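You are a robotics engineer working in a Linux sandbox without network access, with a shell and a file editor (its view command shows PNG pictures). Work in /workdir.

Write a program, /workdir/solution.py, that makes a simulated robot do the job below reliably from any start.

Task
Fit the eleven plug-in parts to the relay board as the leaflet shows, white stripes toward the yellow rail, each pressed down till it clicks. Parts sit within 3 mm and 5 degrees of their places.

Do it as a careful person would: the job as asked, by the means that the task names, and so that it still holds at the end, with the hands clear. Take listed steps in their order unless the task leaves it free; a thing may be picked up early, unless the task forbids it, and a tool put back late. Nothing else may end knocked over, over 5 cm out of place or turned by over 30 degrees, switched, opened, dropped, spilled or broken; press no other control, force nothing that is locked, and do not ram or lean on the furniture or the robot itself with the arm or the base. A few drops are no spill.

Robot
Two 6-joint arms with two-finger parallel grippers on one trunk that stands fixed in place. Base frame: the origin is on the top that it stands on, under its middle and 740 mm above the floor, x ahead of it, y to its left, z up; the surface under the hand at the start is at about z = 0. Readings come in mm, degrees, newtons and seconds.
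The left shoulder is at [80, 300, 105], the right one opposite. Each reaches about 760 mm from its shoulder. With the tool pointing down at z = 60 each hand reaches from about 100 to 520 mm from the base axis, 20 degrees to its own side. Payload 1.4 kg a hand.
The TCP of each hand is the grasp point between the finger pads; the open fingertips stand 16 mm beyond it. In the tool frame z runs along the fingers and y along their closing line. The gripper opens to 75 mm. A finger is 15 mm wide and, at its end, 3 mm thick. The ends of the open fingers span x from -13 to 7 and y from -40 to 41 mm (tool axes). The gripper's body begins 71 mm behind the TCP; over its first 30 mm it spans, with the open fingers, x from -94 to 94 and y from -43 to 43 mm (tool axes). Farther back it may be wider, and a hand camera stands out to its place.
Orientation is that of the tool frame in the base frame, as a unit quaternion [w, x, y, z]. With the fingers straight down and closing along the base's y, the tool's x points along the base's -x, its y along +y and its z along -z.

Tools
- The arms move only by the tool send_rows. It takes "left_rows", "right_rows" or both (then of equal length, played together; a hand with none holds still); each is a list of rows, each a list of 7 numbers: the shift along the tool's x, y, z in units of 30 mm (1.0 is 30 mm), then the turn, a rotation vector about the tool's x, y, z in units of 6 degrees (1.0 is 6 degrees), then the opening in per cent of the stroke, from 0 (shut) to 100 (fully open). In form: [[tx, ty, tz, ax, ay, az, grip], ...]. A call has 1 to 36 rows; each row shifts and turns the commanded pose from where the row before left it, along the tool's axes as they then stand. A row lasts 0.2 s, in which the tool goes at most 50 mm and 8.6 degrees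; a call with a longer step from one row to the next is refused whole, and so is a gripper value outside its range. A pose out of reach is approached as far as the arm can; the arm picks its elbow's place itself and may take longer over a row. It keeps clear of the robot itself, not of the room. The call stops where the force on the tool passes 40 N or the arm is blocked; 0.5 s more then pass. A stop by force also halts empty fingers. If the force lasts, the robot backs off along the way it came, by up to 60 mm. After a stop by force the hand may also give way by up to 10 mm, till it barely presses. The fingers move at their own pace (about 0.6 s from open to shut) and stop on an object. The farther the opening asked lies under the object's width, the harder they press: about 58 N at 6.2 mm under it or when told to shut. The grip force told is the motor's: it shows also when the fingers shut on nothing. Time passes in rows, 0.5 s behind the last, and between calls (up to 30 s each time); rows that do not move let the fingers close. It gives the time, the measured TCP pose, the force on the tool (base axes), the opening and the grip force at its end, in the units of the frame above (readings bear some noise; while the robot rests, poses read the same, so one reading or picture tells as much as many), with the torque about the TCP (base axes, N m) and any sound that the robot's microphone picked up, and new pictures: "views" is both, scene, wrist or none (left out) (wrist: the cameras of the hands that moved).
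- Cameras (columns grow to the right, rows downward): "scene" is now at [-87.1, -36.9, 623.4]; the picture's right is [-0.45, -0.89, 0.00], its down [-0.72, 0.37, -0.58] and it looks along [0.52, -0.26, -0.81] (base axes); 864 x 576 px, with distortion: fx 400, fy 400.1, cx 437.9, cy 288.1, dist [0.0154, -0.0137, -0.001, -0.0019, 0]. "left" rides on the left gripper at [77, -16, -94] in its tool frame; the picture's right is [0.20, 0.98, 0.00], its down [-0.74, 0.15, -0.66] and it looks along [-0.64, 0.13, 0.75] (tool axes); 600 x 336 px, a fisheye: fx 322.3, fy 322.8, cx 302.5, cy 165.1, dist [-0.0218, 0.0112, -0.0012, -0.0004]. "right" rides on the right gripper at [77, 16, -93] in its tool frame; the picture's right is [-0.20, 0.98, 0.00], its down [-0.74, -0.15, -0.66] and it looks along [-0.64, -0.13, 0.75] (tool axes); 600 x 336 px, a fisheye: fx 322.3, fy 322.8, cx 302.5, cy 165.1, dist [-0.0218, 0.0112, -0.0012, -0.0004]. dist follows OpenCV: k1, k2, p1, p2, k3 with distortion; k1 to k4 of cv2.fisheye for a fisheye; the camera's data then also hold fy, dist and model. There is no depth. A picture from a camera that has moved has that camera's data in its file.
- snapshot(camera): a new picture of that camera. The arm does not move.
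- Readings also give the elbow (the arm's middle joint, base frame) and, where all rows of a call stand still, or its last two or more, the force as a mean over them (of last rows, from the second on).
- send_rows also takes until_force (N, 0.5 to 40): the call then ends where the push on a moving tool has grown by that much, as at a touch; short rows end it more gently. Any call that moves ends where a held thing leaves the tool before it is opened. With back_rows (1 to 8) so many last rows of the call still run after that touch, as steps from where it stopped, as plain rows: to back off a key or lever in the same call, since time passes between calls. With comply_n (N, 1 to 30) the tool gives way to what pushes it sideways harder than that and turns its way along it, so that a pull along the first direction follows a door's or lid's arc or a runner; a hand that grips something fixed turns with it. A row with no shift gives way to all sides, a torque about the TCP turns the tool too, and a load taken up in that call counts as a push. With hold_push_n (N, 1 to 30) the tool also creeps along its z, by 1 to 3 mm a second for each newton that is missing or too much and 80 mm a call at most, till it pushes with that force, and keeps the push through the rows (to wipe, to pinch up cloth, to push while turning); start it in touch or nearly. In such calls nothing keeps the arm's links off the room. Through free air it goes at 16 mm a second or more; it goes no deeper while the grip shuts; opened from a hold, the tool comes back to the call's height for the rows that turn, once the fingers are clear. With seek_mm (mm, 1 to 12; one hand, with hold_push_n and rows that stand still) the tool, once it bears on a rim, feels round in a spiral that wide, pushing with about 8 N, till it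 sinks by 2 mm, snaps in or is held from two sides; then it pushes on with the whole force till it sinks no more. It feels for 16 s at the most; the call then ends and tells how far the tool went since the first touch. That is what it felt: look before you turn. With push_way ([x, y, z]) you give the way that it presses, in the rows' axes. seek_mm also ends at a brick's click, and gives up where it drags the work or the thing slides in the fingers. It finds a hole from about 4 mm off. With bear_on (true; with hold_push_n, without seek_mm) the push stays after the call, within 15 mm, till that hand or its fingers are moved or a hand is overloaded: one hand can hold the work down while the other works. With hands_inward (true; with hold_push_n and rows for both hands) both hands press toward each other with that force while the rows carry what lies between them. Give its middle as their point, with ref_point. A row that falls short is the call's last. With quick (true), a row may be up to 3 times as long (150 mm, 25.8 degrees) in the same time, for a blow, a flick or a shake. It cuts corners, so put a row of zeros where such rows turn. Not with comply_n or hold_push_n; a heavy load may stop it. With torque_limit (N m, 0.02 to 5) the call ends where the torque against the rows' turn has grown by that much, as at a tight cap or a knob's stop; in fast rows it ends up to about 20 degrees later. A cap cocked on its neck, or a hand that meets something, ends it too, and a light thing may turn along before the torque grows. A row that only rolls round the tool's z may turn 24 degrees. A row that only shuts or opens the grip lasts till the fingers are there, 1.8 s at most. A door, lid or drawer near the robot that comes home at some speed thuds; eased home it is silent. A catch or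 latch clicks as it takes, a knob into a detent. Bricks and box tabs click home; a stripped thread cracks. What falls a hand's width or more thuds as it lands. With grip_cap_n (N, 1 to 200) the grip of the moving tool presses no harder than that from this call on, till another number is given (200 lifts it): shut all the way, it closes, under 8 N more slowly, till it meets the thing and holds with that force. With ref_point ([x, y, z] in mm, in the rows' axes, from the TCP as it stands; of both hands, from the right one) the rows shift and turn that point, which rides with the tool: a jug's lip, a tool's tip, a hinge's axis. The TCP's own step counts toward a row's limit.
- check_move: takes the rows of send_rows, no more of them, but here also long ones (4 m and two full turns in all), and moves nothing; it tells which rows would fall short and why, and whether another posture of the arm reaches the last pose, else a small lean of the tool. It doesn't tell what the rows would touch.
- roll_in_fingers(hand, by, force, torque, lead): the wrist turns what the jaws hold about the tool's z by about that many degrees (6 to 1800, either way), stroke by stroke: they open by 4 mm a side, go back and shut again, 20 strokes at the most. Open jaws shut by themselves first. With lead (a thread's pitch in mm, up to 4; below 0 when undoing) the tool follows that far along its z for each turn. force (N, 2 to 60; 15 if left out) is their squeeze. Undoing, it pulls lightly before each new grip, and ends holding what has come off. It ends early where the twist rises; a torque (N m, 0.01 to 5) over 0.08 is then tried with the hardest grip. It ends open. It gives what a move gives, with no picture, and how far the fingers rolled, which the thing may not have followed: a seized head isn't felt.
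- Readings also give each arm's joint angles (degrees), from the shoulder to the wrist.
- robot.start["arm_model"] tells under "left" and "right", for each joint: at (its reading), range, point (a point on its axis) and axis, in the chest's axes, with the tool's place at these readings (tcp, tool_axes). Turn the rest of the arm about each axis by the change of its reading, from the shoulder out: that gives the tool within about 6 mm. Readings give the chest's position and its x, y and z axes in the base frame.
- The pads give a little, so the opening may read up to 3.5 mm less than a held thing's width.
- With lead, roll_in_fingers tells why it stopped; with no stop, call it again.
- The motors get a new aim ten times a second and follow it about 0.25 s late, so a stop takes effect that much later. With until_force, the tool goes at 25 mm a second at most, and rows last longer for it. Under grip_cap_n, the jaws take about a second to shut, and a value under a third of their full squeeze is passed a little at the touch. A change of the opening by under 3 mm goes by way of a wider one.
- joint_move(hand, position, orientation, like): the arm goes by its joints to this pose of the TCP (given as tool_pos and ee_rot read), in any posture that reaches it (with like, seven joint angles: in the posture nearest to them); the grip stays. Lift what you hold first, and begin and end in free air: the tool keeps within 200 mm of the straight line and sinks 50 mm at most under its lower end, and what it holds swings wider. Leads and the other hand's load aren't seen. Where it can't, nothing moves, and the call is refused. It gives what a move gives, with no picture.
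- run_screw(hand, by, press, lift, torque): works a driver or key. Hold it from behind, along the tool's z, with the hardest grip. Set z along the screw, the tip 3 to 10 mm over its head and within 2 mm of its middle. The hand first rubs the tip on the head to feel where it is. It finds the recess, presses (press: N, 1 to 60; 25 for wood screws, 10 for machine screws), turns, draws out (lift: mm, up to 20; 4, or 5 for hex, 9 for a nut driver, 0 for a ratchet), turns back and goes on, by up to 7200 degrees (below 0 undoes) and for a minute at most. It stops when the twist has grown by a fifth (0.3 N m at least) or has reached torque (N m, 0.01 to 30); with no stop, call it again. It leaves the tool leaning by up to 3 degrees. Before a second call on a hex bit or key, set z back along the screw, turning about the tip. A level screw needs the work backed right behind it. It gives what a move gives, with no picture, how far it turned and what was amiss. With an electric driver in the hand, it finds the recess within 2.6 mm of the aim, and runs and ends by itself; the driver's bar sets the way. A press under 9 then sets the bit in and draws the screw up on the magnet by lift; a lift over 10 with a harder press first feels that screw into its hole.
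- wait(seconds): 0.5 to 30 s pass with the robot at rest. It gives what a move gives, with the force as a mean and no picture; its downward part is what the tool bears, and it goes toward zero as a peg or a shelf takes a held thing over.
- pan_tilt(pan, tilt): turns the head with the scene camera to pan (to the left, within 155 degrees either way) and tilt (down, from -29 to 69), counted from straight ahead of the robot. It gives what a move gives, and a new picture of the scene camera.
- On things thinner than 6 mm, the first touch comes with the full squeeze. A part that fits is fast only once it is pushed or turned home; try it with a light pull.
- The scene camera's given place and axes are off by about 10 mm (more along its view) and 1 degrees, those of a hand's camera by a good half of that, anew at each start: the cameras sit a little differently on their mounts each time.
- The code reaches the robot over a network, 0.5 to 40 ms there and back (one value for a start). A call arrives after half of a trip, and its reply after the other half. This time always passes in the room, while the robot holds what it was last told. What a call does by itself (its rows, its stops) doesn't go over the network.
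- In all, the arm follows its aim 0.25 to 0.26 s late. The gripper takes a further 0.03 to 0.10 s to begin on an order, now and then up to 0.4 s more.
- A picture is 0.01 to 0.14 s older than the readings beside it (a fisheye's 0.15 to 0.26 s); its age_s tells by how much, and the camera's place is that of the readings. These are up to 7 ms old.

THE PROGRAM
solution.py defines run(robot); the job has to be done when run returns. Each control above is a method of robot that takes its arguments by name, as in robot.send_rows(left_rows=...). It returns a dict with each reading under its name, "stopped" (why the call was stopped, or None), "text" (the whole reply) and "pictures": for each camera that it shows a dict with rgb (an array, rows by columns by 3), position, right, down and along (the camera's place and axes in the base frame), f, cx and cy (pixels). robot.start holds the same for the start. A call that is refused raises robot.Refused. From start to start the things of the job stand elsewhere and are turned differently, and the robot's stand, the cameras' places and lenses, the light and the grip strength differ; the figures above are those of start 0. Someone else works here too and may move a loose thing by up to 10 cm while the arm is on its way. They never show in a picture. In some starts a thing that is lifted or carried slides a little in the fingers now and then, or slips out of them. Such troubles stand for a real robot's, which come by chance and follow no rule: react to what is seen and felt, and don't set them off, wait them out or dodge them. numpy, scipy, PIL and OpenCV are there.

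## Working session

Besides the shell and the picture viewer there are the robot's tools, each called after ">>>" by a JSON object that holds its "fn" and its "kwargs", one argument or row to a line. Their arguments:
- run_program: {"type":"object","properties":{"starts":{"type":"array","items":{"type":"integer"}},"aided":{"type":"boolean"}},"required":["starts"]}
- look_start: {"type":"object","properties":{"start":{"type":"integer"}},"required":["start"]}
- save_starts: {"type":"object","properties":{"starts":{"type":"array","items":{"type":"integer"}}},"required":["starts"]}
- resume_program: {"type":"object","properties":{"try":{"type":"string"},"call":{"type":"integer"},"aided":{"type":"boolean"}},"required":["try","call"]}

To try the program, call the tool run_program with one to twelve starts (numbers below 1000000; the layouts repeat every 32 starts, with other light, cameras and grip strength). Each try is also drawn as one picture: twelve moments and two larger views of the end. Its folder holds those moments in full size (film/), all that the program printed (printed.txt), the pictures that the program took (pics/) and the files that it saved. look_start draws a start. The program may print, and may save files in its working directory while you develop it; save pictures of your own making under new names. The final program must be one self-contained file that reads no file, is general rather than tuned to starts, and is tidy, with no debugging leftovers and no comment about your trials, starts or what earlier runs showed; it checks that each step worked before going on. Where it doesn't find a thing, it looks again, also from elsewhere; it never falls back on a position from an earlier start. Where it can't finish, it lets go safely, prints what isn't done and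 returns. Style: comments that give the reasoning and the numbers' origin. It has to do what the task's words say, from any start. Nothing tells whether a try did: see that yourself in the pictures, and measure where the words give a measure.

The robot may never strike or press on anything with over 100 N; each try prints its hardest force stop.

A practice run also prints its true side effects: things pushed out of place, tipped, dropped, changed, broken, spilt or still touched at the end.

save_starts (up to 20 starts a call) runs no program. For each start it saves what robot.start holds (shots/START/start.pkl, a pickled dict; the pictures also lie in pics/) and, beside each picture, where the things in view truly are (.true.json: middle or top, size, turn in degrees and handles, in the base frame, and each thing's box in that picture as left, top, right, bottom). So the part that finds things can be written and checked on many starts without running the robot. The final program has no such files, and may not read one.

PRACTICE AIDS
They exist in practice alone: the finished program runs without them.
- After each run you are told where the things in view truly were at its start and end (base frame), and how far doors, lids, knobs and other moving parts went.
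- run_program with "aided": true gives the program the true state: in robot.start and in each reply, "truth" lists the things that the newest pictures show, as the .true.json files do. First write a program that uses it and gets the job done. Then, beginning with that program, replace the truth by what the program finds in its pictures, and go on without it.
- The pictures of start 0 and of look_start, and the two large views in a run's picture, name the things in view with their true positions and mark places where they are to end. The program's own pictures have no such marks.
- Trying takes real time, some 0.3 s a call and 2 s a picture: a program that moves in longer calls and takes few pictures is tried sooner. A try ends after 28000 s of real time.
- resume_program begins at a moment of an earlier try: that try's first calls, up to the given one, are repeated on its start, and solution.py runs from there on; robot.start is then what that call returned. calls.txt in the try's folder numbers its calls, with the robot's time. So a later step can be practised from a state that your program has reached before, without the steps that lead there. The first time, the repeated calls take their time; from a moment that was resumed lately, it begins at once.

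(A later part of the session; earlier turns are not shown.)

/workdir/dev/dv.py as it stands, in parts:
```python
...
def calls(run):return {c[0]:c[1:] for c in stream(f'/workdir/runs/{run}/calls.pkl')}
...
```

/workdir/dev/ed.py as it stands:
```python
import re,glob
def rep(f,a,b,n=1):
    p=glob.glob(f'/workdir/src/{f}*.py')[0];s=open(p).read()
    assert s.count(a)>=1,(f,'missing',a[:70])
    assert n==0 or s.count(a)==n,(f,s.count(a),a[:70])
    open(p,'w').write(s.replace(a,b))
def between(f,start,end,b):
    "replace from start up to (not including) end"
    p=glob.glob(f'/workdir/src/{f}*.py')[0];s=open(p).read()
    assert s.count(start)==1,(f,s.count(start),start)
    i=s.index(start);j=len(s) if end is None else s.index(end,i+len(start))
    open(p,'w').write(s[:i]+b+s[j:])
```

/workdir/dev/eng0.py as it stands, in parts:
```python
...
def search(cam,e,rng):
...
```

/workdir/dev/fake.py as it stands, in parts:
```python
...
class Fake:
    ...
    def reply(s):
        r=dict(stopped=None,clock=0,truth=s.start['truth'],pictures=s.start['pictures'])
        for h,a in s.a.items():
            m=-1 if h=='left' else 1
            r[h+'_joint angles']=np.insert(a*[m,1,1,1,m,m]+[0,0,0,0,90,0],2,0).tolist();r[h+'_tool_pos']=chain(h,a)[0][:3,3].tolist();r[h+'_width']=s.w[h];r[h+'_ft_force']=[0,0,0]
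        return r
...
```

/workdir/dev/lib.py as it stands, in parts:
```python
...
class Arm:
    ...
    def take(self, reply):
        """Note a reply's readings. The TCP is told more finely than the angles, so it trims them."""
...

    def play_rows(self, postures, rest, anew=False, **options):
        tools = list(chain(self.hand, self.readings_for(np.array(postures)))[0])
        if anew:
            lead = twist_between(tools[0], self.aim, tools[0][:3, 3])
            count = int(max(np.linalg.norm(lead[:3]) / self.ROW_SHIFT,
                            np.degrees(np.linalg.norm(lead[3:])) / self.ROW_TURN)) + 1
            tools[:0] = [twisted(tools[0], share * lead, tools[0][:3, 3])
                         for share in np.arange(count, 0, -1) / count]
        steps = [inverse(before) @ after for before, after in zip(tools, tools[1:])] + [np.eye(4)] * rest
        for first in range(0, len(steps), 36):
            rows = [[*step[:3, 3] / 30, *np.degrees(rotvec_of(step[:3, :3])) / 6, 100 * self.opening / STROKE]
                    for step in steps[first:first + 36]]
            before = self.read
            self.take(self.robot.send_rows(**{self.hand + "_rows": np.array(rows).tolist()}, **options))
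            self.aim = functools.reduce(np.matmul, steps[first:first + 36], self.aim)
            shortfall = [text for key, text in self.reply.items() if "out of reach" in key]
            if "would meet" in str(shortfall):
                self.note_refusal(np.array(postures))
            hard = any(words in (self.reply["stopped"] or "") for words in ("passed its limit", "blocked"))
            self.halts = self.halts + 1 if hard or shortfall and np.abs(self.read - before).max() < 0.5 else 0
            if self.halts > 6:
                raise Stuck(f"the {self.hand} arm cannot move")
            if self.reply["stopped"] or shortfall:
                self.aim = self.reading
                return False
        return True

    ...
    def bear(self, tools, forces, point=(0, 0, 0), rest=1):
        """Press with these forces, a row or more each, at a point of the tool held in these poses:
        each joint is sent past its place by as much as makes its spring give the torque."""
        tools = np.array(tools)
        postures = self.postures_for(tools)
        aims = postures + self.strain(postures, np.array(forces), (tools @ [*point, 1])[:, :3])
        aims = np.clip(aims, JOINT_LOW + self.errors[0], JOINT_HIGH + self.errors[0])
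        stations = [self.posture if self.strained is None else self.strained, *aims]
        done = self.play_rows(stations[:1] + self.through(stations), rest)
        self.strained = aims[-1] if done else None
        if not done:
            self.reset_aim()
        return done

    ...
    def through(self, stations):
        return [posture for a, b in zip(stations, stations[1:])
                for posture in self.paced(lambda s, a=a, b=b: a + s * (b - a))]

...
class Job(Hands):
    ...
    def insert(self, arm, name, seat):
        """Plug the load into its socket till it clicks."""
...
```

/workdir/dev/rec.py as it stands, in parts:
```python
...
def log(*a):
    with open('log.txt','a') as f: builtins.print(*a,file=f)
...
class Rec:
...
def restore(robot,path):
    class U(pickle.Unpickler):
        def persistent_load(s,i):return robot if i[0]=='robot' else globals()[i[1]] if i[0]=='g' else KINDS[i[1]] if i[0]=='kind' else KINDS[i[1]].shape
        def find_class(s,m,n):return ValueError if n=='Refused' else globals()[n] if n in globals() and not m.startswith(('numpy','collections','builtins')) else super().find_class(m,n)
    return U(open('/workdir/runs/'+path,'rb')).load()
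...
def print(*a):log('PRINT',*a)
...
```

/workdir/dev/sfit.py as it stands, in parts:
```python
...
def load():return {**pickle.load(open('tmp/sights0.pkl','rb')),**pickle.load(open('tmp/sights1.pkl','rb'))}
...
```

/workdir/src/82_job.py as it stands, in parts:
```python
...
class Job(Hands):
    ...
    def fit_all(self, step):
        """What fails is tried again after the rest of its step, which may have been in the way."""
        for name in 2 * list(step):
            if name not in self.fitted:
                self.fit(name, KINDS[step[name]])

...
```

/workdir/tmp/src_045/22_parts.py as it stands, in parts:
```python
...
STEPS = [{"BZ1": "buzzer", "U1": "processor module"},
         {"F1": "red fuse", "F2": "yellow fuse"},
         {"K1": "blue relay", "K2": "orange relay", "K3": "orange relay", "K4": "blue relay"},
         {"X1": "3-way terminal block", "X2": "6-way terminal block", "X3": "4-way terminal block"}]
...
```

```bash
cd /workdir; sed -n 1,122p src/60_cell.py; grep -n "bare\|BENCH_GRID" src/*.py
```

```text
# ----------------------------------------------------------------------------------- the work place

def attitude(pitch, tilt, spin):
    """Tool axes at heading 0: fingers pitched outward, tilted sideways, and spun about themselves."""
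    return about_y(-pitch) @ about_x(tilt) @ np.diag([-1.0, 1, -1]) @ about_z(spin)


ATTITUDES = np.array([attitude(*angles) for angles in itertools.product(
    range(-30, 76, 15), range(-45, 46, 15), range(-110, 111, 22))])
LEANING = np.array([attitude(pitch, 0, spin) for pitch in (-42, -20, 0, 25, 45) for spin in (-90, 0, 90)])
BENCH_GRID = np.stack(np.meshgrid(np.arange(-100, 950, 10.0), np.arange(-1100, 800, 10.0), 0.0,
                                  indexing="ij"), -1)[:, :, 0]


def arm_blocks(arm, posture):
    tool, joints, _ = arm.chain(posture)
    return ([post(*arm.base[:2], 48, 165), Block(tool, (-94, -62, -100), (5, 62, 16), 3),
             rod(joints[5], apply(tool, (-44, 0, -100)), 42),
             rod(apply(tool, (-20, 0, -125)), apply(tool, palm_spheres(arm.hand)[-1, :3]), 22)]
            + [rod(joints[i], joints[i + 1], 48) for i in (1, 2, 3)])


class Cell:
    """The robot together with what it has seen of its work place."""

    # No part stands higher than this (a relay is 38 mm tall); the hands travel above it.
    PART_HEIGHT = 40.0

    def __init__(self, robot):
        self.robot = robot
        self.arms = {hand: Arm(robot, hand) for hand in BASES}
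        self.survey = Survey(self.arms)
        self.tints, self.bare = {}, np.zeros(BENCH_GRID.shape[:2], bool)
        self.board = self.leaflet = self.wall = None
        self.clear_now, self.seen_unclearly, self.calibrated = self.bare, False, set()
        self.kitting, self.spots, self.parts, self.fitted = [], [], [], {}

    @property
    def fitter(self):
        """The arm that is nearer to the board."""
        return min(self.arms.values(), key=lambda arm: np.linalg.norm(self.board.middle - arm.base))

    # ---- pictures

    def develop(self, data, arm=None):
        """A camera's data as a picture with a calibrated pose and balanced colours."""
        picture = Picture(data, arm)
        self.survey.place(picture)
        if self.tints.get(picture.camera) is None:
            # The strip between the arms' bases is bench; the scene camera then shows the rest.
            x, y = BENCH_GRID[..., 0], BENCH_GRID[..., 1]
            bench = self.bare if arm else (x > 85) & (x < 330) & (np.abs(y) < 260)
            self.tints[picture.camera] = picture.bench_tint(BENCH_GRID[bench])
        tint = self.tints[picture.camera]
        picture.balance(log_chroma(BENCH_COLOUR) if tint is None else tint)
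        if not arm:
            pixels = picture.project(BENCH_GRID)
            picture.bare = picture.shows(pixels) & (likeness(picture.sample(picture.rgb, pixels), "bench") > 0.5)
            self.bare |= picture.bare
        return picture

    def snap(self, arm):
        """A picture of a hand's camera. Each sight of the board improves the calibration."""
        arm.come_to_rest()
        picture = self.develop(self.robot.snapshot(camera=arm.hand)["pictures"][arm.hand], arm)
        corners = apply(self.board.pose, BOARD.corners)
        in_view = picture.shows(picture.project(corners)) & ((corners - picture.eye) @ picture.pose[:3, 2] > 0)
        if arm in self.calibrated and not arm.load and in_view.mean() > 0.25:
            fit = Fit([picture], BOARD, self.board.pose, stiffness(5, 1), (10, 7, 4, 2, 2), self.bodies([self.board]))
            if fit.share > 0.5 and fit.matched > 120:
                self.survey.add(picture, fit, self.board)
                self.survey.solve([picture], wary=True)
        return picture

    def overlook(self, point):
        """A picture of the scene camera, turned toward a point on the bench."""
        tilt = np.degrees(np.arctan2(620, np.hypot(*point[:2]) + 85))
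        reply = self.robot.pan_tilt(pan=float(heading_of(point)), tilt=float(min(tilt, 68)))
        return self.develop(reply["pictures"]["scene"])

    # ---- obstacles

    def obstacles(self, arm, without=(), alone=False):
        """Blocks for all that stands on the bench, the wall, and the rest of the robot. `alone`
        takes the other arm to be drawn back by then."""
        board, leaflet, doubt = self.board.pose, self.leaflet.pose, self.leaflet.doubt
        neck = twisted(np.eye(4), self.survey.stands["scene"], np.zeros(3))
        blocks = [post(*neck[:2, 3], 56, 60), post(*neck[:2, 3], 32, 130),
                  rod(*apply(neck, [(0, 0, 96), (-178, 0, 600)]), 26),
                  *(Block(pose(each.stand[:3, :3], each.base), (-38, -102, -50), (38, 102, 20))
                    for each in self.arms.values()),
                  Block(board, (-1500, self.wall, -100), (1500, self.wall + 500, 1500), 12),
                  Block(leaflet @ CARD, (-210, 0, 0), (210, 12, 296), doubt),
                  Block(leaflet, (-210 - doubt, -96.5, -50), (210 + doubt, 96.5 + doubt, 3)),
                  Block(leaflet, (-100, 0, 0), (100, 96.5, 200), doubt)]
        sideways = np.array([1, 1, 0]) * self.board.doubt
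        blocks += [Block(board, low - sideways, high + sideways) for low, high in BOARD_LIMITS]
        blocks += [thing.block() for thing in (*self.kitting, *self.parts, *self.fitted.values(), *self.spots)
                   if thing not in without]
        for other in self.arms.values():
            if other is not arm:
                blocks += arm_blocks(other, PARKED[other.hand] if alone else other.posture)
        return blocks

    def bodies(self, without=()):
        return [thing.body for thing in (self.board, self.leaflet, *self.kitting, *self.parts, *self.fitted.values())
                if thing not in without]

    def ground(self, points):
        """Height of the flat surface under each point: bench, kitting block, plate or PCB."""
        heights = np.zeros(np.shape(points)[:-1])
        slabs = [(self.board.pose, (147, 90), 4), (self.board.pose, (125, 88), PCB_TOP)]
        for frame, half, top in slabs + [(block.pose, (85, 70), 12) for block in self.kitting]:
            local = np.abs((points[..., :2] - frame[:2, 3]) @ frame[:2, :2])
            heights = np.where((local[..., 0] < half[0]) & (local[..., 1] < half[1]), top, heights)
        return heights

    def room(self, arm, without=(), travel=False, alone=False):
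        return Room(arm, self.obstacles(arm, without, alone) + [flat_top(self.PART_HEIGHT if travel else 0)])

src/22_parts.py:113:# The leaflet's steps 2 to 5, in its order (step 1 shows the bare board).
src/30_picture.py:74:        """The commonest chroma at these points, most of which are on bare bench."""
src/60_cell.py:13:BENCH_GRID = np.stack(np.meshgrid(np.arange(-100, 950, 10.0), np.arange(-1100, 800, 10.0), 0.0,
src/60_cell.py:35:        self.tints, self.bare = {}, np.zeros(BENCH_GRID.shape[:2], bool)
src/60_cell.py:37:        self.clear_now, self.seen_unclearly, self.calibrated = self.bare, False, set()
src/60_cell.py:53:            x, y = BENCH_GRID[..., 0], BENCH_GRID[..., 1]
src/60_cell.py:54:            bench = self.bare if arm else (x > 85) & (x < 330) & (np.abs(y) < 260)
src/60_cell.py:55:            self.tints[picture.camera] = picture.bench_tint(BENCH_GRID[bench])
src/60_cell.py:59:            pixels = picture.project(BENCH_GRID)
src/60_cell.py:60:            picture.bare = picture.shows(pixels) & (likeness(picture.sample(picture.rgb, pixels), "bench") > 0.5)
src/60_cell.py:61:            self.bare |= picture.bare
src/60_cell.py:123:    def bare_places(self):
src/60_cell.py:126:        inner = cv2.erode(self.bare.astype(np.uint8), np.ones((7, 7))) > 0
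src/60_cell.py:127:        points = BENCH_GRID[::3, ::3][inner[::3, ::3]]
src/64_inventory.py:96:        self.clear_now = np.any([picture.bare for picture in pictures], 0)
src/74_plan.py:6:    """The cheapest way of a part into its seat, if need be by way of bare places on the bench,
src/74_plan.py:33:        for place, way, heading in itertools.product(self.cell.bare_places(), ways, range(0, 360, 15)):
src/74_plan.py:51:        # A way by a bare place costs 7 or so at the least; it need not be planned if it cannot win.
src/78_hands.py:264:        """Set the load down on a bare place as it hangs in the fingers, or if need be with these
src/78_hands.py:274:                          for place in self.bare_places()]).reshape(-1, len(axes), 4, 4)
src/82_job.py:73:        the hands at all that the head cannot see to be bare bench, and last on the board."""
src/82_job.py:78:        hidden = BENCH_GRID[self.on_bench(BENCH_GRID) & ~self.clear_now]
src/82_job.py:344:        """Draw the hands out from between things and set down what they hold: on a bare place,
```

```bash
cd /workdir; sed -n 192,330p src/60_cell.py; cat dev/dv.py | head -60
```

```text
    def viewpoints(self, arm, point, distances, above=0.2):
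        """Free postures in which the camera sees a point `above` (radians) the picture's middle,
        clear of the open fingers. Gives them with the unit vectors from the point to the camera,
        and with a merit for a near and open view."""
        mount = self.survey.mount(arm.hand)
        sight = mount[:3, :3] @ [0, -np.sin(above), np.cos(above)]
        axes = about_z(heading_of(point - arm.base)) @ ATTITUDES
        tools = np.tile(np.eye(4), (len(distances), len(axes), 1, 1))
        tools[..., :3, :3] = axes
        for row, distance in zip(tools, distances):
            row[:, :3, 3] = point - axes @ (mount[:3, 3] + distance * sight)
        tools = tools.reshape(-1, 4, 4)
        postures, toward = arm.postures_for(tools), -tools[:, :3, :3] @ sight
        ranges = np.repeat(distances, len(axes))
        keep = np.flatnonzero((arm.spare(postures) > 7) & (toward[:, 2] > 0.3))
        # Close to the point the line of sight may graze things; it is less open then.
        blocks = [block for block in self.obstacles(arm, alone=True) if block.distance(point) > 2]
        lines = point + toward[keep, None] * np.linspace(20, 130, 12)[:, None]
        openness = gaps(blocks, lines, np.zeros(12), 15).min(1)
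        free = (openness > 0) & (self.room(arm, travel=True, alone=True).clearance(postures[keep], STROKE) > 10)
        free &= own_gaps(arm, postures[keep], STROKE) > 16
        keep = keep[free]
        return postures[keep], toward[keep], 4 * openness[free] - 0.4 * ranges[keep]

    # ---- calibration

    def find_fixtures(self, picture):
        """Board, leaflet and wall from a scene picture, as far as they show."""
        # A whole board scores 1.6 to 1.9 and a whole leaflet 1.4 to 1.8.
        if self.board is None:
            frame, score = find_pattern(picture, BOARD_PATTERN, np.array([350.0, -100]), 400,
                                        np.arange(-180, 180, 7.5))
            if score < 1.0:
                return
            self.board = Thing("board", BOARD, frame, doubt=15)
        fit = Fit([picture], BOARD, self.board.pose, stiffness(25, 2), (5, 4, 3, 2, 2))
        if fit.share > 0.4:
            self.survey.add(picture, fit, self.board)
            self.survey.solve([picture])
        yaws = heading_of(self.board.pose[:, 0]) + np.arange(-30, 31, 5)
        frame, score = find_pattern(picture, LEAFLET_PATTERN, apply(self.board.pose, (0, 270, 0)), 250, yaws)
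        if score > 1.0:
            self.leaflet = Thing("leaflet", LEAFLET, frame, doubt=self.board.doubt + 8)
        if self.leaflet:
            # Where the wall's foot is hidden, take it to be right behind the leaflet.
            behind = apply(inverse(self.board.pose) @ self.leaflet.pose, (0, 96.5, 0))[1]
            self.wall = wall_distance(picture, self.board.pose) or self.wall or behind

    def sight_fingers(self, picture):
        """The fingers' outline tells how the camera sits on its mount. True if it was found."""
        fit = fit_fingers(picture)
        if fit.share > 0.4:
            self.survey.add(picture, fit)
            self.survey.solve([picture])
        return fit.share > 0.4

    def sight_board(self, picture):
        """Fit the board in a hand's picture and add that to the survey; None if it fails."""
        others = self.bodies([self.board])
        prior = stiffness(20, 4)
        fit = Fit([picture], BOARD, self.board.pose, prior, (6, 4, 2, 2), others)
        if fit.share < 0.55:
            yaws = heading_of(self.board.pose[:, 0]) + np.arange(-12, 13, 4)
            frame, _ = find_pattern(picture, BOARD_PATTERN, self.board.pose[:3, 3], 70, yaws)
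            again = Fit([picture], BOARD, frame, prior, (16, 12, 9, 6, 4, 3, 2, 2), others)
            fit = max(fit, again, key=lambda f: f.matched)
        if fit.share < 0.45 or fit.matched < 60:
            return None
        self.survey.add(picture, fit, self.board)
        self.survey.solve([picture])
        return fit

    def make_ready(self, arm):
        if arm not in self.calibrated:
            self.calibrate(arm, 7 if arm is self.fitter else 5)
            self.calibrated.add(arm)

    def calibrate(self, arm, count):
        """Look at the board in postures that differ as much as they can."""
        postures, toward, merit = self.viewpoints(arm, apply(self.board.pose, (0, 0, PCB_TOP + 10)), (220, 290), 0.1)
        merit = 100 * toward[:, 2] + merit / 2
        used, seen = np.empty((0, 6)), 0
        while seen < count and len(used) < min(count + 4, len(postures)):
            novelty = np.linalg.norm((postures[:, None] - used) * [2, 1, 1, 1, 1, 0.5], axis=2)
            posture = postures[np.argmax(merit + novelty.min(1, initial=200) * (seen > 0)
                                         - 1000 * (novelty < 15).any(1))]
            used = np.vstack([used, posture])
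            if not self.can_go(arm, posture, STROKE):
                continue
            self.go(arm, posture, STROKE)
            picture = self.snap(arm)
            if len(used) <= 2:
                self.sight_fingers(picture)
            seen += self.sight_board(picture) is not None
        if seen < 2:
            raise Setback(f"the {arm.hand} hand's camera cannot make out the board")
        return seen
import os,sys,pickle,json,glob,time
os.environ['OMP_NUM_THREADS']='1';os.environ['OPENBLAS_NUM_THREADS']='1'
sys.path.insert(0,'/workdir/dev');os.chdir('/workdir')
from lib import *
import lib
from mont import mont
np.set_printoptions(precision=2,suppress=True,linewidth=200)
def shot(s): return pickle.load(open(f'/workdir/shots/{s}/start.pkl','rb'))
def truth(s):
    seen={}
    for c in ['scene','right','left']:
        for th in json.load(open(f'/workdir/shots/{s}/pics/000_{c}.true.json'))['things']: seen.setdefault((th['name'],tuple(th['centre'])),th)
    return list(seen.values())
def show(P,pts=(),sc=2,crop=None,gamma=.8):
    im=P.rgb;o=np.zeros(2)
    if crop is not None:
        c,r=crop;o=np.round(c).astype(int)-r
        im=np.pad(im,((2*r,2*r),(2*r,2*r),(0,0)))[max(0,o[1]+2*r):max(0,o[1]+4*r),max(0,o[0]+2*r):max(0,o[0]+4*r)]
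        if im.shape[:2]!=(2*r,2*r): im=np.zeros((2*r,2*r,3),np.float32)
    im=cv2.resize(im[:,:,::-1],None,fx=sc,fy=sc,interpolation=cv2.INTER_CUBIC)
    im=np.clip((np.maximum(im,0)/255.)**gamma*255,0,255).astype(np.uint8)
    for uv,col in zip(pts,[(0,0,255),(255,0,255),(0,255,255),(255,255,0)]*9):
        for u in np.reshape(uv,(-1,2))-o:
            if np.abs(u).max()<5000:cv2.circle(im,(int((u[0]+.5)*sc*16-8),int((u[1]+.5)*sc*16-8)),12,col,-1,cv2.LINE_AA,4)
    return im
def outline(P,S,T,others=()):
    e=Edges(P,S,T,others);return P.project(apply(T,e.local))
def label(im,t,y=14): 
    cv2.putText(im,str(t),(3,y),0,.45,(0,0,0),3);cv2.putText(im,str(t),(3,y),0,.45,(255,255,255),1);return im
def rec(run): return pickle.load(open(f'/workdir/runs/{run}/rec.pkl','rb'))
def pic(d,tints=None):
    P=Picture.__new__(Picture);P.__dict__.update(d);P.fingers=[];P.weighed=False
    if P.camera!='scene':P.finger_shape=finger_shape(round(P.width,1));P.fingers=[(P.finger_shape,P.tool)]
    if tints:P.balance(tints[P.camera])
    return P
class Stub:
    def __init__(s,start):s.start=start;s.truth=None
def cell_of(D):
    c=Cell(Stub(D['start']))
    for h in c.arms:c.arms[h].errors=D['errors'][h].copy()
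    c.survey.mounts={k:v.copy() for k,v in D['mounts'].items()};c.tints=D['tints']
    c.board=Thing('board',BOARD,D['board'],doubt=2);c.leaflet=Thing('l',LEAFLET,D['leaflet'],doubt=5);c.wall=D['wall']
    return c
RUNS8=[f'008_start{s}' for s in(1,2,6,18,21,31)]
def part_views(runs=RUNS8):
    out=[]
    for run in runs:
        D=rec(run)
        for i,p in enumerate(D['pics']):
            if isinstance(p['tag'],tuple):
                P=pic(p,D['tints']);P.run=run;P.i=i;P.t=p['tag'][1];P.c=np.array(P.t['centre']);out.append(P)
    return out
NAME={'plug-in buzzer':'buzzer','three-way terminal block':'3-way terminal block','four-way terminal block':'4-way terminal block','six-way terminal block':'6-way terminal block'}
def kind_of(t):return KINDS[NAME.get(t['name'],t['name'])]
def kinds_like(k):return [q for q in KINDS.values() if q.colour==k.colour]
def wire(P,k,T):
    S=k.shape;pts=apply(T,S.edge_points);d=np.linalg.norm(pts-P.eye,axis=1)
    return P.project(pts[cast([(S,T)],P.eye,unit(pts-P.eye))[0]>d-.5])
def stream(path):
    f=open(path,'rb')
```

```bash
cd /workdir; export OMP_NUM_THREADS=1 OPENBLAS_NUM_THREADS=1; python3 - <<'E'
import pickle,numpy as np,glob,re
for d in sorted(glob.glob('runs/0[2-5]*/calls.pkl')):
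    f=open(d,'rb');prev=None
    while True:
        try:n,name,k,r=pickle.load(f)
        except Exception:break
        if 'blocked' in str(r.get('stopped')):
            h='left' if 'left' in r['stopped'] else 'right'
            rows=np.array(k.get(h+'_rows',[[0]*7]));m=re.search(r'row (\d+)',r['stopped']);i=int(m.group(1)) if m else 0
            print(d[5:-10],n,name,h[0],i,'of',len(rows),'row',np.round([np.linalg.norm(rows[i-1,:3])*30,np.linalg.norm(rows[i-1,3:6])*6],1),'F',round(float(np.linalg.norm(r[h+'_ft_force']))),[round(x) for x in r[h+'_joint angles']],r[h+'_tool_pos'],[q for q in k if 'rows' not in q])
E
grep -h calibrated runs/04[0-9]*/log.txt runs/03[6-9]*/log.txt runs/050*/log.txt | cut -c1-140 | awk -F'[][]' '{print $4}' | sort -k4 -n | awk 'NR<=5||1' | tail -70; grep -n '"stopped"\|halts\|\.swing(\|\.slide(\|\.send(' src/*.py
```

```text
021_start18 390 send_rows r 2 of 2 row [0. 0.] F 7 [18, -7, 0, 142, -4, 67, -16] [378.0, -142.2, 50.6] []
027_start13 527 send_rows l 2 of 2 row [0. 0.] F 3 [66, 49, 0, 52, 42, 76, -19] [268.4, -245.5, 75.1] []
027_start13 533 send_rows l 2 of 2 row [0. 0.] F 2 [67, 50, 0, 50, 42, 75, -19] [264.5, -252.8, 74.8] []
028_start13 231 send_rows r 15 of 15 row [0. 0.] F 1 [-54, 9, 0, 159, -51, 85, 87] [330.5, -570.5, 29.0] []
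031_start19 431 send_rows r 13 of 13 row [0. 0.] F 1 [-28, 40, 0, 102, -16, 110, 108] [575.4, -592.4, 18.4] []
031_start19 454 send_rows r 13 of 13 row [0. 0.] F 1 [-29, 42, 0, 96, -12, 110, 93] [583.5, -603.5, 20.9] []
031_start19 478 send_rows r 13 of 13 row [0. 0.] F 1 [-26, 43, 0, 102, -25, 116, 109] [587.8, -595.6, 18.9] []
033_start29 401 send_rows r 7 of 7 row [0. 0.] F 3 [-7, 72, 0, 45, -5, 106, 87] [798.9, -390.3, 36.1] []
033_start29 403 send_rows r 7 of 7 row [0. 0.] F 2 [-6, 68, 0, 54, -10, 107, 87] [787.4, -377.4, 35.6] []
033_start29 405 send_rows r 7 of 7 row [0. 0.] F 2 [-4, 64, 0, 62, -14, 108, 88] [776.2, -365.2, 34.9] []
033_start29 407 send_rows r 7 of 7 row [0. 0.] F 1 [-3, 61, 0, 68, -17, 109, 88] [764.7, -353.5, 35.3] []
036_start74 110 send_rows r 7 of 7 row [0. 0.] F 2 [3, 72, 0, 48, -8, 64, -98] [797.3, -224.5, 32.3] []
036_start74 240 send_rows r 3 of 3 row [0. 0.] F 3 [19, -8, 0, 144, -10, 69, -18] [386.3, -141.1, 57.9] []
037_start54 580 send_rows r 2 of 2 row [0. 0.] F 1 [52, 27, 0, 105, 58, 140, -83] [387.3, -134.3, 79.8] []
037_start54 1219 send_rows r 2 of 2 row [0. 0.] F 2 [50, 25, 0, 104, 57, 135, -85] [388.9, -135.8, 74.6] []
037_start54 1284 send_rows r 3 of 3 row [0. 0.] F 3 [18, -7, 0, 141, -10, 66, -15] [394.2, -131.4, 74.0] []
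037_start54 1290 send_rows r 3 of 3 row [0. 0.] F 6 [18, -6, 0, 144, -17, 64, -15] [399.0, -123.9, 73.1] []
037_start54 2546 send_rows r 2 of 2 row [0. 0.] F 1 [20, -7, 0, 132, 6, 70, -18] [397.4, -133.5, 88.9] []
037_start54 2568 send_rows r 2 of 2 row [0. 0.] F 1 [20, -8, 0, 134, 4, 70, -17] [396.3, -133.4, 88.9] []
037_start54 2577 send_rows r 4 of 4 row [0. 0.] F 6 [19, -8, 0, 135, 0, 70, -17] [397.2, -133.1, 86.1] []
037_start54 2588 send_rows r 2 of 2 row [0. 0.] F 1 [20, -7, 0, 133, 4, 71, -18] [397.0, -133.2, 88.6] []
037_start59 381 send_rows l 3 of 3 row [0. 0.] F 3 [52, 55, 0, 48, 31, 95, 4] [460.2, -189.2, 66.5] []
037_start59 395 send_rows l 3 of 3 row [0. 0.] F 4 [52, 56, 0, 46, 33, 94, 5] [456.6, -190.1, 60.4] []
037_start59 410 send_rows l 3 of 3 row [0. 0.] F 3 [52, 56, 0, 44, 34, 93, 5] [457.3, -192.6, 66.5] []
037_start59 757 send_rows r 5 of 5 row [0. 0.] F 3 [-13, 74, 0, 38, -4, 88, 50] [791.9, -430.4, 42.6] []
038_start54 208 send_rows l 2 of 2 row [0. 0.] F 2 [53, 46, 0, 52, 54, 92, 8] [384.7, -127.6, 84.1] []
038_start54 224 send_rows l 2 of 2 row [0. 0.] F 5 [53, 39, 0, 66, 42, 93, 7] [382.7, -127.9, 83.2] []
038_start54 239 send_rows l 2 of 2 row [0. 0.] F 5 [53, 36, 0, 71, 37, 92, 8] [382.3, -127.0, 82.8] []
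041_start54 197 send_rows l 31 of 31 row [0. 0.] F 2 [99, -9, 0, 136, 61, 121, -59] [150.6, 123.0, 74.0] []
050_start140 78 send_rows r 1 of 1 row [0. 0.] F 1 [-93, 11, 0, 120, 38, 110, -91] [-58.7, -628.4, 35.8] []
050_start140 86 send_rows r 17 of 17 row [0. 0.] F 1 [-123, -9, 0, 124, 40, 90, 100] [-83.0, -603.3, 102.0] []
050_start140 87 send_rows r 3 of 3 row [0. 0.] F 1 [-123, -9, 0, 124, 40, 90, 100] [-83.1, -604.8, 101.1] []
050_start140 88 send_rows r 3 of 3 row [0. 0.] F 1 [-123, -9, 0, 124, 41, 90, 100] [-82.6, -605.0, 101.2] []
050_start140 89 send_rows r 3 of 3 row [0. 0.] F 1 [-123, -9, 0, 124, 41, 90, 100] [-82.7, -605.1, 101.4] []
050_start140 90 send_rows r 3 of 3 row [0. 0.] F 1 [-123, -9, 0, 124, 41, 90, 100] [-82.7, -605.1, 101.4] []
050_start140 91 send_rows r 3 of 3 row [0. 0.] F 1 [-123, -9, 0, 124, 41, 90, 100] [-82.9, -604.9, 101.3] []
050_start140 92 send_rows r 3 of 3 row [0. 0.] F 1 [-123, -9, 0, 124, 41, 90, 100] [-82.6, -605.0, 101.4] []
-1.1 -0.8  0.3 -4.9  0.   0.2
-1.4 -1.   0.3 -2.4 -1.9  3.8
 0.3 -0.   0.1 -2.3  1.2  0.5
 0.2 -0.6  0.  -2.2 -0.8 -3.9
-1.3 -0.6 -0.1 -1.4  1.   0.5
 1.5 -0.2 -0.6 -1.3  2.3  4.4
 0.3 -0.5  0.3 -1.   1.9 -0.7
 0.3  0.1 -0.3 -0.9  1.4  1.8
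-2.2  0.4 -0.3 -0.8 -1.8  2. 
 0.3  0.1  0.5 -0.7 -0.1 -0.7
 0.3  0.5  0.3 -0.7 -1.5 -0.1
 0.  -0.5  0.6 -0.2  0.3  1.6
-21.5  -4.7  -2.8  -0.2  -0.4  -0.9
-4.2  5.5 -3.8 -0.2 -0.4  0.5
 8.5 -7.3 -3.  -0.1 -0.7  0.2
  1.8 -12.6  -3.3   0.   -0.5  -1.2
  8.7 -19.5  -2.1   0.   -1.1   0.6
 -5.9 -14.3  -2.8  -0.   -0.9  -0.4
 12.9 -22.1  -2.    0.   -0.8  -0. 
 2.9 -3.7 -1.5 -0.  -0.6  0.9
 9.8 -4.1 -1.7  0.  -0.1 -0.4
-9.8  7.4 -3.7  0.  -0.6  1.6
  7.3 -12.8  -4.5   0.1  -0.7  -1.9
 0.7 18.  -4.6  0.1 -0.6  0.5
 3.5 17.7 -3.5  0.1 -0.6 -0.1
 9.8 -9.3 -2.6  0.1 -1.1  0.1
 9.9 -9.4 -3.2  0.1 -1.1  0.1
-13.6  -2.5  -3.3   0.1  -0.9  -2.2
 -8.8 -17.   -3.5   0.2  -0.7   0.2
 9.7 -9.3 -3.   0.2 -1.1  0.1
 9.8 -9.2 -2.7  0.2 -1.1  0.1
-20.3  12.7  -2.1   0.3  -1.    0. 
-25.6  10.7  -2.5   0.4  -1.1   0.9
 0.4  0.5  0.1  0.6  1.6 -1. 
-0.1  0.1  0.2  0.6 -1.   0.4
 0.2 -0.9  0.2  1.   1.8  2.5
-0.1  0.   0.2  1.1 -0.6  4.7
1.1 0.3 0.7 1.7 1.2 1. 
1.9 0.5 0.2 1.8 1.  3.1
 0.1  0.4  0.1  1.9  0.7 -2.8
-0.3 -0.  -0.4  2.1  1.   1.7
-0.3 -0.6 -0.1  2.8  1.1  0.9
-1.1 -0.1  1.   3.  -0.7 -0.8
-0.5  0.2  0.5  4.  -0.5  1.4
 1.5 -0.6  0.4  4.1  2.4 -1.6
-3.  -1.7  1.6  9.5 -2.1 -1.3
src/40_arm.py:109:        self.opening, self.parked, self.load, self.halts = STROKE, False, None, 0
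src/40_arm.py:191:            hard = any(words in (self.reply["stopped"] or "") for words in ("passed its limit", "blocked"))
src/40_arm.py:192:            self.halts = self.halts + 1 if hard or shortfall and np.abs(self.read - before).max() < 0.5 else 0
src/40_arm.py:193:            if self.halts > 6:
src/40_arm.py:195:            if self.reply["stopped"] or shortfall:
src/40_arm.py:253:        arrived = self.send(self.through([self.posture, *stations]), anew=True, **options)
src/40_arm.py:276:        return self.send(self.paced(line, longest), **options)
src/40_arm.py:284:            self.slide(target, rest=1)
src/60_cell.py:170:            arrived = arm.swing(way, opening=opening, rest=1)
src/60_cell.py:174:            if arm.reply["stopped"]:
src/60_cell.py:181:        if load and (arm.width < min(4, load.width - 5) or "left the" in (arm.reply["stopped"] or "")):
src/60_cell.py:188:        if way is None or not arm.swing(way, opening=STROKE):
src/78_hands.py:25:            arm.slide(target, 10, rest=1, until_force=13)
src/78_hands.py:29:            if gained < 0.7 and (arm.reply["stopped"] or arm.force @ way < -5):
src/78_hands.py:40:                return arm.slide(end, 14, rest=1)
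src/78_hands.py:41:        return arm.slide(shifted(arm.tool, -30 * arm.tool[:3, 2]), 10, rest=1)
src/78_hands.py:85:        arm.slide(within_reach(arm, shifted(tool, 0.7 * way)), rest=1)
src/78_hands.py:104:        arm.send([], opening=0, rest=1, grip_cap_n=25 if rough else 200)
src/78_hands.py:109:            arm.send([], opening=opening, rest=1)
src/78_hands.py:184:            helper.slide(shifted(tool, 45 * UP), 14, rest=1)
src/78_hands.py:246:        arm.slide(shifted(tool, 7 * UP), 14, rest=1)
src/78_hands.py:258:        arm.send([], opening=load.width + 12, rest=1)
src/82_job.py:206:                arm.slide(shifted(self.aim(arm, seat), 19 * UP), rest=1)
src/82_job.py:208:            arm.slide(shifted(target, 16 * UP), rest=1)
src/82_job.py:210:            arm.slide(shifted(target, 9 * UP), 2, rest=1)
src/82_job.py:213:            arm.slide(shifted(target, 20 * UP), 6, rest=1)
src/82_job.py:281:        arm.slide(shifted(tool, 7 * UP), 10, rest=1)
src/82_job.py:286:        arm.slide(shifted(tool, 35 * UP), 14, rest=1)
src/82_job.py:287:        arm.send([], opening=STROKE, rest=1)
```

```bash
cd /workdir; export OMP_NUM_THREADS=1 OPENBLAS_NUM_THREADS=1; cp -r src tmp/src_048; python3 - <<'E'
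import sys;sys.path.insert(0,'dev')
from ed import *
rep('40','''    def play_rows(self, postures, rest, anew=False, **options):
''','''    def play_rows(self, postures, rest, anew=False, pressing=False, **options):
''')
rep('40','''            hard = any(words in (self.reply["stopped"] or "") for words in ("passed its limit", "blocked"))
''','''            stopped = self.reply["stopped"] or ""
            if "blocked" in stopped and not pressing and not shortfall and self.rests_at_aim():
                self.aim, self.halts = self.reading, 0
                continue
            hard = "passed its limit" in stopped or "blocked" in stopped
''')
rep('40','''            if self.reply["stopped"] or shortfall:
                self.aim = self.reading
                return False
        return True
''','''            if stopped or shortfall:
                self.aim = self.reading
                return False
        return True

    def rests_at_aim(self):
        """The arm is as near its aim as soft joints come, and feels no more than their friction.
        It has arrived then, even where the robot calls it blocked."""
        return np.linalg.norm((self.reading - self.aim)[:3, 3]) < 20 and np.linalg.norm(self.force) < 10
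''')
rep('40','self.play_rows(stations[:1] + self.through(stations), rest)','self.play_rows(stations[:1] + self.through(stations), rest, pressing=True)')
E
cat dev/exp_res.py; echo ----; cat dev/plans.py; echo ----; sed -n 1,60p src/74_plan.py; ls runs/050_start140; grep -h "recheck" -B0 runs/04[3-5]*/log.txt | wc -l; grep -h -B1 "set down" runs/04[3-7]*/log.txt | grep recheck | sed 's/.*[0-9] \([a-z0-9 -]*\) \[\(.*\)\] yaw.*/\1 \2/' | head -80; nproc
```

```text
def run(robot):
    robot=Rec(robot);c,x=restore(robot,'037_start54/state148.pkl');c.__dict__.pop('troubles',None);robot.n=148
    for a in c.arms.values():a.take(robot.start)
    try:
        for name in 'F1'.split():c.fit(name,KINDS[PARTS[name]])
    except Exception:log(traceback.format_exc())
    log('end',list(c.fitted))
----
import sys;sys.path.insert(0,'/workdir/dev')
from dv import *
def true_cell(s,cls=Inventory,flip=0):
    c=cls(Stub(shot(s)));P=c.develop(c.robot.start['pictures']['scene']);c.find_fixtures(P)
    kb=[t for t in truth(s) if t['name']=='kitting block'];fam=[(325,-300,-90),(325,-200,-90),(442,-195,-45),(371,-195,-45),(371,-124,-45),(371,-266,-45)]
    f=min(fam,key=lambda f:np.linalg.norm(c.board.pose[:2,3]-f[:2]));c.board.pose=pose(about_z(f[2]),(*f[:2],0))
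    c.board.doubt=1.0;c.leaflet.doubt=4
    x,y=BENCH_GRID[...,0],BENCH_GRID[...,1]
    loc=apply(inverse(c.board.pose),BENCH_GRID);c.bare=(np.abs(loc[...,0])<500)&(loc[...,1]>-300)&(loc[...,1]<c.wall)
    for t in truth(s):
        if t['name']=='kitting block':c.kitting.append(Thing('k',KITTING_BLOCK,pose(about_z(t['yaw']),t['centre'][:2]+[0]),doubt=1.5));continue
        try:k=kind_of(t)
        except KeyError:continue
        R=about_z(t['yaw'])@about_x(t['tilt']*(1-2*flip))
        T=pose(R,t['centre']-R@k.shape.middle);T[2,3]+=max(t['foot_top_z'][0],0)-apply(T,k.shape.hull)[:,2].min()
        c.parts.append(Thing(k,k.shape,T,True,1.0));c.parts[-1].t=t
    return c
if __name__=='__main__':
  for s in map(int,sys.argv[1:]):
    c=true_cell(s,flip=s%2);t0=time.time();out=[]
    pass
    for st in STEPS:
        for n,k in st.items():
            k=KINDS[k];S=c.board.pose@seat_of(n,k)[0];seats=np.array([S]+[S@pose(about_z(180))]*(not k.striped))
            ps=[p for p in c.parts if p.kind is k]
            if ps:
                p=ps[0];t0=time.time();P=Plan(c,k,seats,[p]);r=P.picks(p,lambda a:0)
                if not r:
                    t0=time.time();g=sum((rough_grasps(rm,p) for rm in P.rooms.values()),[]);g.sort(key=lambda e:e[0])
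                    out.append(f"{n}:{'rough%.1f/%d'%(g[0][0],len(g)) if g else 'NONE'}(r{min(np.linalg.norm((p.middle-b)[:2]) for b in BASES.values()):.0f},t{p.t['tilt']},{time.time()-t0:.0f}s)")
                elif 1:pass
                else:
                    cost,a,i=r[0];direct='stops' not in P.__dict__ or P.seating[a][i]<=P.stops[2][a][i]
                    out.append(f"{n}:{a.hand[0]}{'' if direct else '*'}{cost:.0f}"+(f"t{p.t['tilt']}" if p.t['tilt'] and k.striped else '')+('(%.0fs)'%(time.time()-t0) if time.time()-t0>8 else ''))
                c.parts.remove(p)
            c.fitted[n]=Thing(k,k.shape,S,doubt=1)
    print(s,*out,flush=True)
----


# ---------------------------------------------------------------------------- planning a part's way

class Plan:
    """The cheapest way of a part into its seat, if need be by way of bare places on the bench,
    where it is set down to be taken anew or by the other hand."""

    REGRASP = 3.0       # what one more setting down costs, next to the costs of `hold_costs`
    PLAY = 3.0          # the least room between an open finger and the part

    def __init__(self, cell, kind, seats, without=()):
        self.cell, self.kind, self.seats, self.grasps = cell, kind, seats, grasps_on(kind)
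        self.rooms = {arm: cell.room(arm, without, alone=True) for arm in cell.arms.values()}
        self.seating = {}
        for arm in self.rooms:
            costs = np.where(self.grasps.seating, self.holding(arm, seats), np.inf)
            seat, grasp = np.nonzero(costs < np.inf)
            costs[seat, grasp] += push_costs(arm, seats[seat] @ self.grasps.frames[grasp], seats[seat])
            self.seating[arm] = costs.min(0)

    def holding(self, arm, frames):
        """Costs of holding the part in each of these poses (rows) by each grasp (columns)."""
        return hold_costs(self.rooms[arm], frames[:, None] @ self.grasps.frames, self.grasps.widths, self.PLAY)

    def stops(self):
        """Poses in which the part can be set down, the cost of going on from each, and for each
        arm the cost of bringing it there, and on, by each grasp."""
        kind, frames, risks = self.kind, [], []
        # A fuse cannot stand on its blades, and a part on its top gains nothing.
        ways = [way for way in kind.lying[:5] if kind.striped or abs(way[2, 0]) < 0.1 and way[2, 2] < 0.5]
        for place, way, heading in itertools.product(self.cell.bare_places(), ways, range(0, 360, 15)):
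            axes = about_z(heading) @ way
            middle, lowest = axes @ kind.shape.middle, (kind.shape.hull @ axes[2]).min()
            frames.append(pose(axes, place - (*middle[:2], lowest)))
            risks.append(self.REGRASP + (way[2, 2] < 0.5))
        frames = np.array(frames).reshape(-1, 4, 4)
        holds = {arm: self.holding(arm, frames) for arm in self.rooms}
        onward = self.seating
        for _ in range(3):
            values = risks + np.min([(holds[arm] + self.grasps.costs + onward[arm]).min(1) for arm in holds], 0)
            onward = {arm: np.minimum(self.seating[arm], (holds[arm] + values[:, None]).min(0, initial=np.inf))
                      for arm in holds}
        return frames, values, onward

    def picks(self, part, penalty):
        """The arms and grasps to take the part with, and their costs, cheapest first."""
        here = {arm: self.holding(arm, part.pose[None])[0] + self.grasps.costs + penalty(arm) for arm in self.rooms}
        costs = {arm: here[arm] + self.seating[arm] for arm in here}
        # A way by a bare place costs 7 or so at the least; it need not be planned if it cannot win.
        if min(cost.min() for cost in costs.values()) > 7:
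            costs = {arm: here[arm] + self.stops[2][arm] for arm in here}
        return sorted(((cost[index], arm, index) for arm, cost in costs.items()
                       for index in np.flatnonzero(cost < np.inf)), key=lambda entry: entry[0])

    def destinations(self, arm, load, may_seat=True):
        """Where a part, held as it is, can go: (is a seat, pose), the best first."""
        def costs(frames):
            return hold_costs(self.rooms[arm], frames @ inverse(load.in_tool), load.width, self.PLAY - 1)
calls.pkl
calls.txt
film
film.png
log.txt
notes.pkl
p
pics
printed.txt
solution.py
state35.pkl
state85.pkl
state86.pkl
state87.pkl
state88.pkl
state89.pkl
state90.pkl
state91.pkl
state92.pkl
503
red fuse 262.6  87.8   5.4
6-way terminal block 260.9  86.5  14.8
buzzer  268.5 -446.2   15.4
buzzer  300.1 -351.3   16.2
red fuse  298.  -416.3    3.9
yellow fuse  300.2 -415.7    3.7
3-way terminal block  150.3 -117.3   12.8
4-way terminal block  296.7 -420.    12.4
yellow fuse  282.4 -374.4    5.1
blue relay  279.5 -372.7   18.4
blue relay  277.3 -369.8   13.7
6-way terminal block  276.5 -371.7    7.5
6-way terminal block 158.  116.4  14.1
yellow fuse   42.9 -587.8    5. 
buzzer  249.2 -488.2   14.7
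red fuse  245.7 -486.2    4.9
orange relay  65.4 113.3  18.9
buzzer  286.  -436.1   15. 
buzzer  160.3 -101.2   15.4
processor module 157.4 100.6  12.1
processor module 126.2 130.6  12.7
red fuse  290.4 -435.7    4.3
yellow fuse  286.2 -434.3    5.4
3-way terminal block 162.2 102.   13.1
6-way terminal block 158.1 107.1  13.4
red fuse 299.  324.3   5.3
red fuse  145.8 -120.8    4.9
blue relay  234.9 -450.7   16.9
4-way terminal block 146.5 123.1  14.4
red fuse  288.4 -391.5    4.4
yellow fuse  286.3 -391.3    4.4
orange relay 162.5 -94.9  13.3
orange relay  100.9 -122.5   18.4
blue relay  287.7 -392.8    9.6
blue relay  259.5 -513.7   18.7
yellow fuse 139.7  76.4   4.6
blue relay   23.5 -612.9   18.3
orange relay 140.3  85.1  19.5
6-way terminal block  142.8 -584.1   12.8
red fuse  217.2 -520.2    5.6
orange relay  218.1 -518.6    9.9
6-way terminal block  216.6 -520.7   13.8
red fuse  242.5 -479.8    4.3
yellow fuse  237.2 -482.7    4.8
3-way terminal block  208.2 -175.6   12.6
blue relay 147.9 101.9  18.2
orange relay  147.9 -107.2   17.9
6-way terminal block  150.8 -559.2    7.5
6-way terminal block 148.2 111.6  12.9
4-way terminal block  153.3 -556.8    8.5
4-way terminal block  153.8 -558.4    8.4
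1
```

```bash
cd /workdir; export OMP_NUM_THREADS=1 OPENBLAS_NUM_THREADS=1; cat > dev/exp_b.py <<'E'
def run(robot):
    robot=Rec(robot);c,x=restore(robot,'050_start140/state85.pkl');robot.n=85
    for a in c.arms.values():a.take(robot.start)
    try:
        c.fit_all(STEPS[0])
    except Exception:log(traceback.format_exc())
    log('end',list(c.fitted))
E
python3 dev/build.py rec.py exp_b.py; sed -n '/def fit_all/,$p' src/82_job.py; sed -n 108,120p src/22_parts.py
```

```text
    def fit_all(self, step):
        """What fails is tried again after the rest of its step, which may have been in the way."""
        for name in 2 * list(step):
            if name not in self.fitted:
                self.fit(name, KINDS[step[name]])

    def assemble(self):
        with self.trying("the first look"):
            self.first_look()
        for _ in range(3):
            with self.trying("getting ready"):
                self.prepare()
                break
        else:
            return
        for step in STEPS:
            self.fit_all(step)
        with self.trying("the last look"):
            self.review()
        self.fit_all(PARTS)

    def work(self):
        try:
            self.assemble()
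            for arm in 2 * list(self.arms.values()):
                with self.trying("drawing back"):
                    if self.leaflet and not arm.parked:
                        self.park(arm)
        except Stuck as stuck:
            print(stuck)
            with contextlib.suppress(Stuck):
                self.free_hands()
        left = [f"{name} ({kind})" for name, kind in PARTS.items() if name not in self.fitted]
        print("not fitted: " + ", ".join(left) if left else "all eleven parts are fitted")


def is_seated(frame, part):
    """The task's limits: 3 mm and 5 degrees. A fuse fits either way round."""
    miss = inverse(part.pose) @ frame
    angle = min(angle_of(about_z(spin) @ miss[:3, :3]) for spin in ((0,) if part.kind.striped else (0, 180)))
    return np.linalg.norm(apply(miss, part.shape.middle) - part.shape.middle) < 3 and angle < 5


def run(robot):
    Job(robot).work()
KINDS = {kind.name: kind for kind in (
    Kind("buzzer", "black", buzzer_solids()), Kind("processor module", "purple", processor_solids()),
    *(Kind(f"{colour} fuse", colour, fuse_solids(colour)) for colour in ("red", "yellow")),
    *(Kind(f"{colour} relay", colour, relay_solids(colour)) for colour in ("blue", "orange")),
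    *(Kind(f"{ways}-way terminal block", "green", terminal_solids(ways)) for ways in (3, 4, 6)))}
# The leaflet's steps 2 to 5, in its order (step 1 shows the bare board).
STEPS = [{"BZ1": "buzzer", "U1": "processor module"},
         {"F1": "red fuse", "F2": "yellow fuse"},
         {"K1": "blue relay", "K2": "orange relay", "K3": "orange relay", "K4": "blue relay"},
         {"X1": "3-way terminal block", "X2": "6-way terminal block", "X3": "4-way terminal block"}]
PARTS = {name: kind for step in STEPS for name, kind in step.items()}
```

>>> {"fn": "resume_program", "kwargs": {
  "try": "050_start140",
  "call": 85
}}

```text
start 140: the program ran to its end; ended at 412 s after 130 calls; force stops 0; side effects: none; picture: runs/051_start140/film.png
truly, at the start (base frame, mm): blue relay middle [447.0, 237.0, 19.0], turned -84.0 degrees; orange relay middle [122.0, -122.0, 19.0], turned 115.0 degrees; orange relay middle [462.0, -56.0, 19.0], turned 47.0 degrees; blue relay middle [195.0, -500.0, 19.0], turned 100.0 degrees; red fuse middle [239.0, 216.0, 5.0], turned -74.0 degrees; yellow fuse middle [406.0, -510.0, 13.0], turned 130.0 degrees; processor module middle [354.0, -361.0, 13.0], turned -19.0 degrees; plug-in buzzer middle [299.0, -36.0, 14.0], turned -138.0 degrees; three-way terminal block middle [525.0, -573.0, 13.0], turned 170.0 degrees; six-way terminal block middle [578.0, -506.0, 13.0], turned 84.0 degrees; four-way terminal block middle [181.0, 111.0, 13.0], turned -39.0 degrees; kitting block middle [325.0, -470.0, 6.0], turned -90.0 degrees; kitting block middle [325.0, 70.0, 6.0], turned -90.0 degrees
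truly, at the end (base frame, mm): blue relay middle [447.0, 237.0, 19.0], turned -84.0 degrees; orange relay middle [122.0, -122.0, 19.0], turned 115.0 degrees; orange relay middle [462.0, -56.0, 19.0], turned 47.0 degrees; blue relay middle [195.0, -500.0, 19.0], turned 100.0 degrees; red fuse middle [239.0, 216.0, 5.0], turned -74.0 degrees; yellow fuse middle [406.0, -510.0, 13.0], turned 130.0 degrees; processor module middle [329.0, -236.0, 39.0], turned -90.0 degrees; plug-in buzzer middle [323.0, -298.0, 41.0], turned -90.0 degrees; three-way terminal block middle [525.0, -573.0, 13.0], turned 170.0 degrees; six-way terminal block middle [578.0, -506.0, 13.0], turned 84.0 degrees; kitting block middle [325.0, -470.0, 6.0], turned -90.0 degrees; leaflet middle [621.0, -113.0, 133.0], turned -83.0 degrees; kitting block middle [325.0, 70.0, 6.0], turned -90.0 degrees
```

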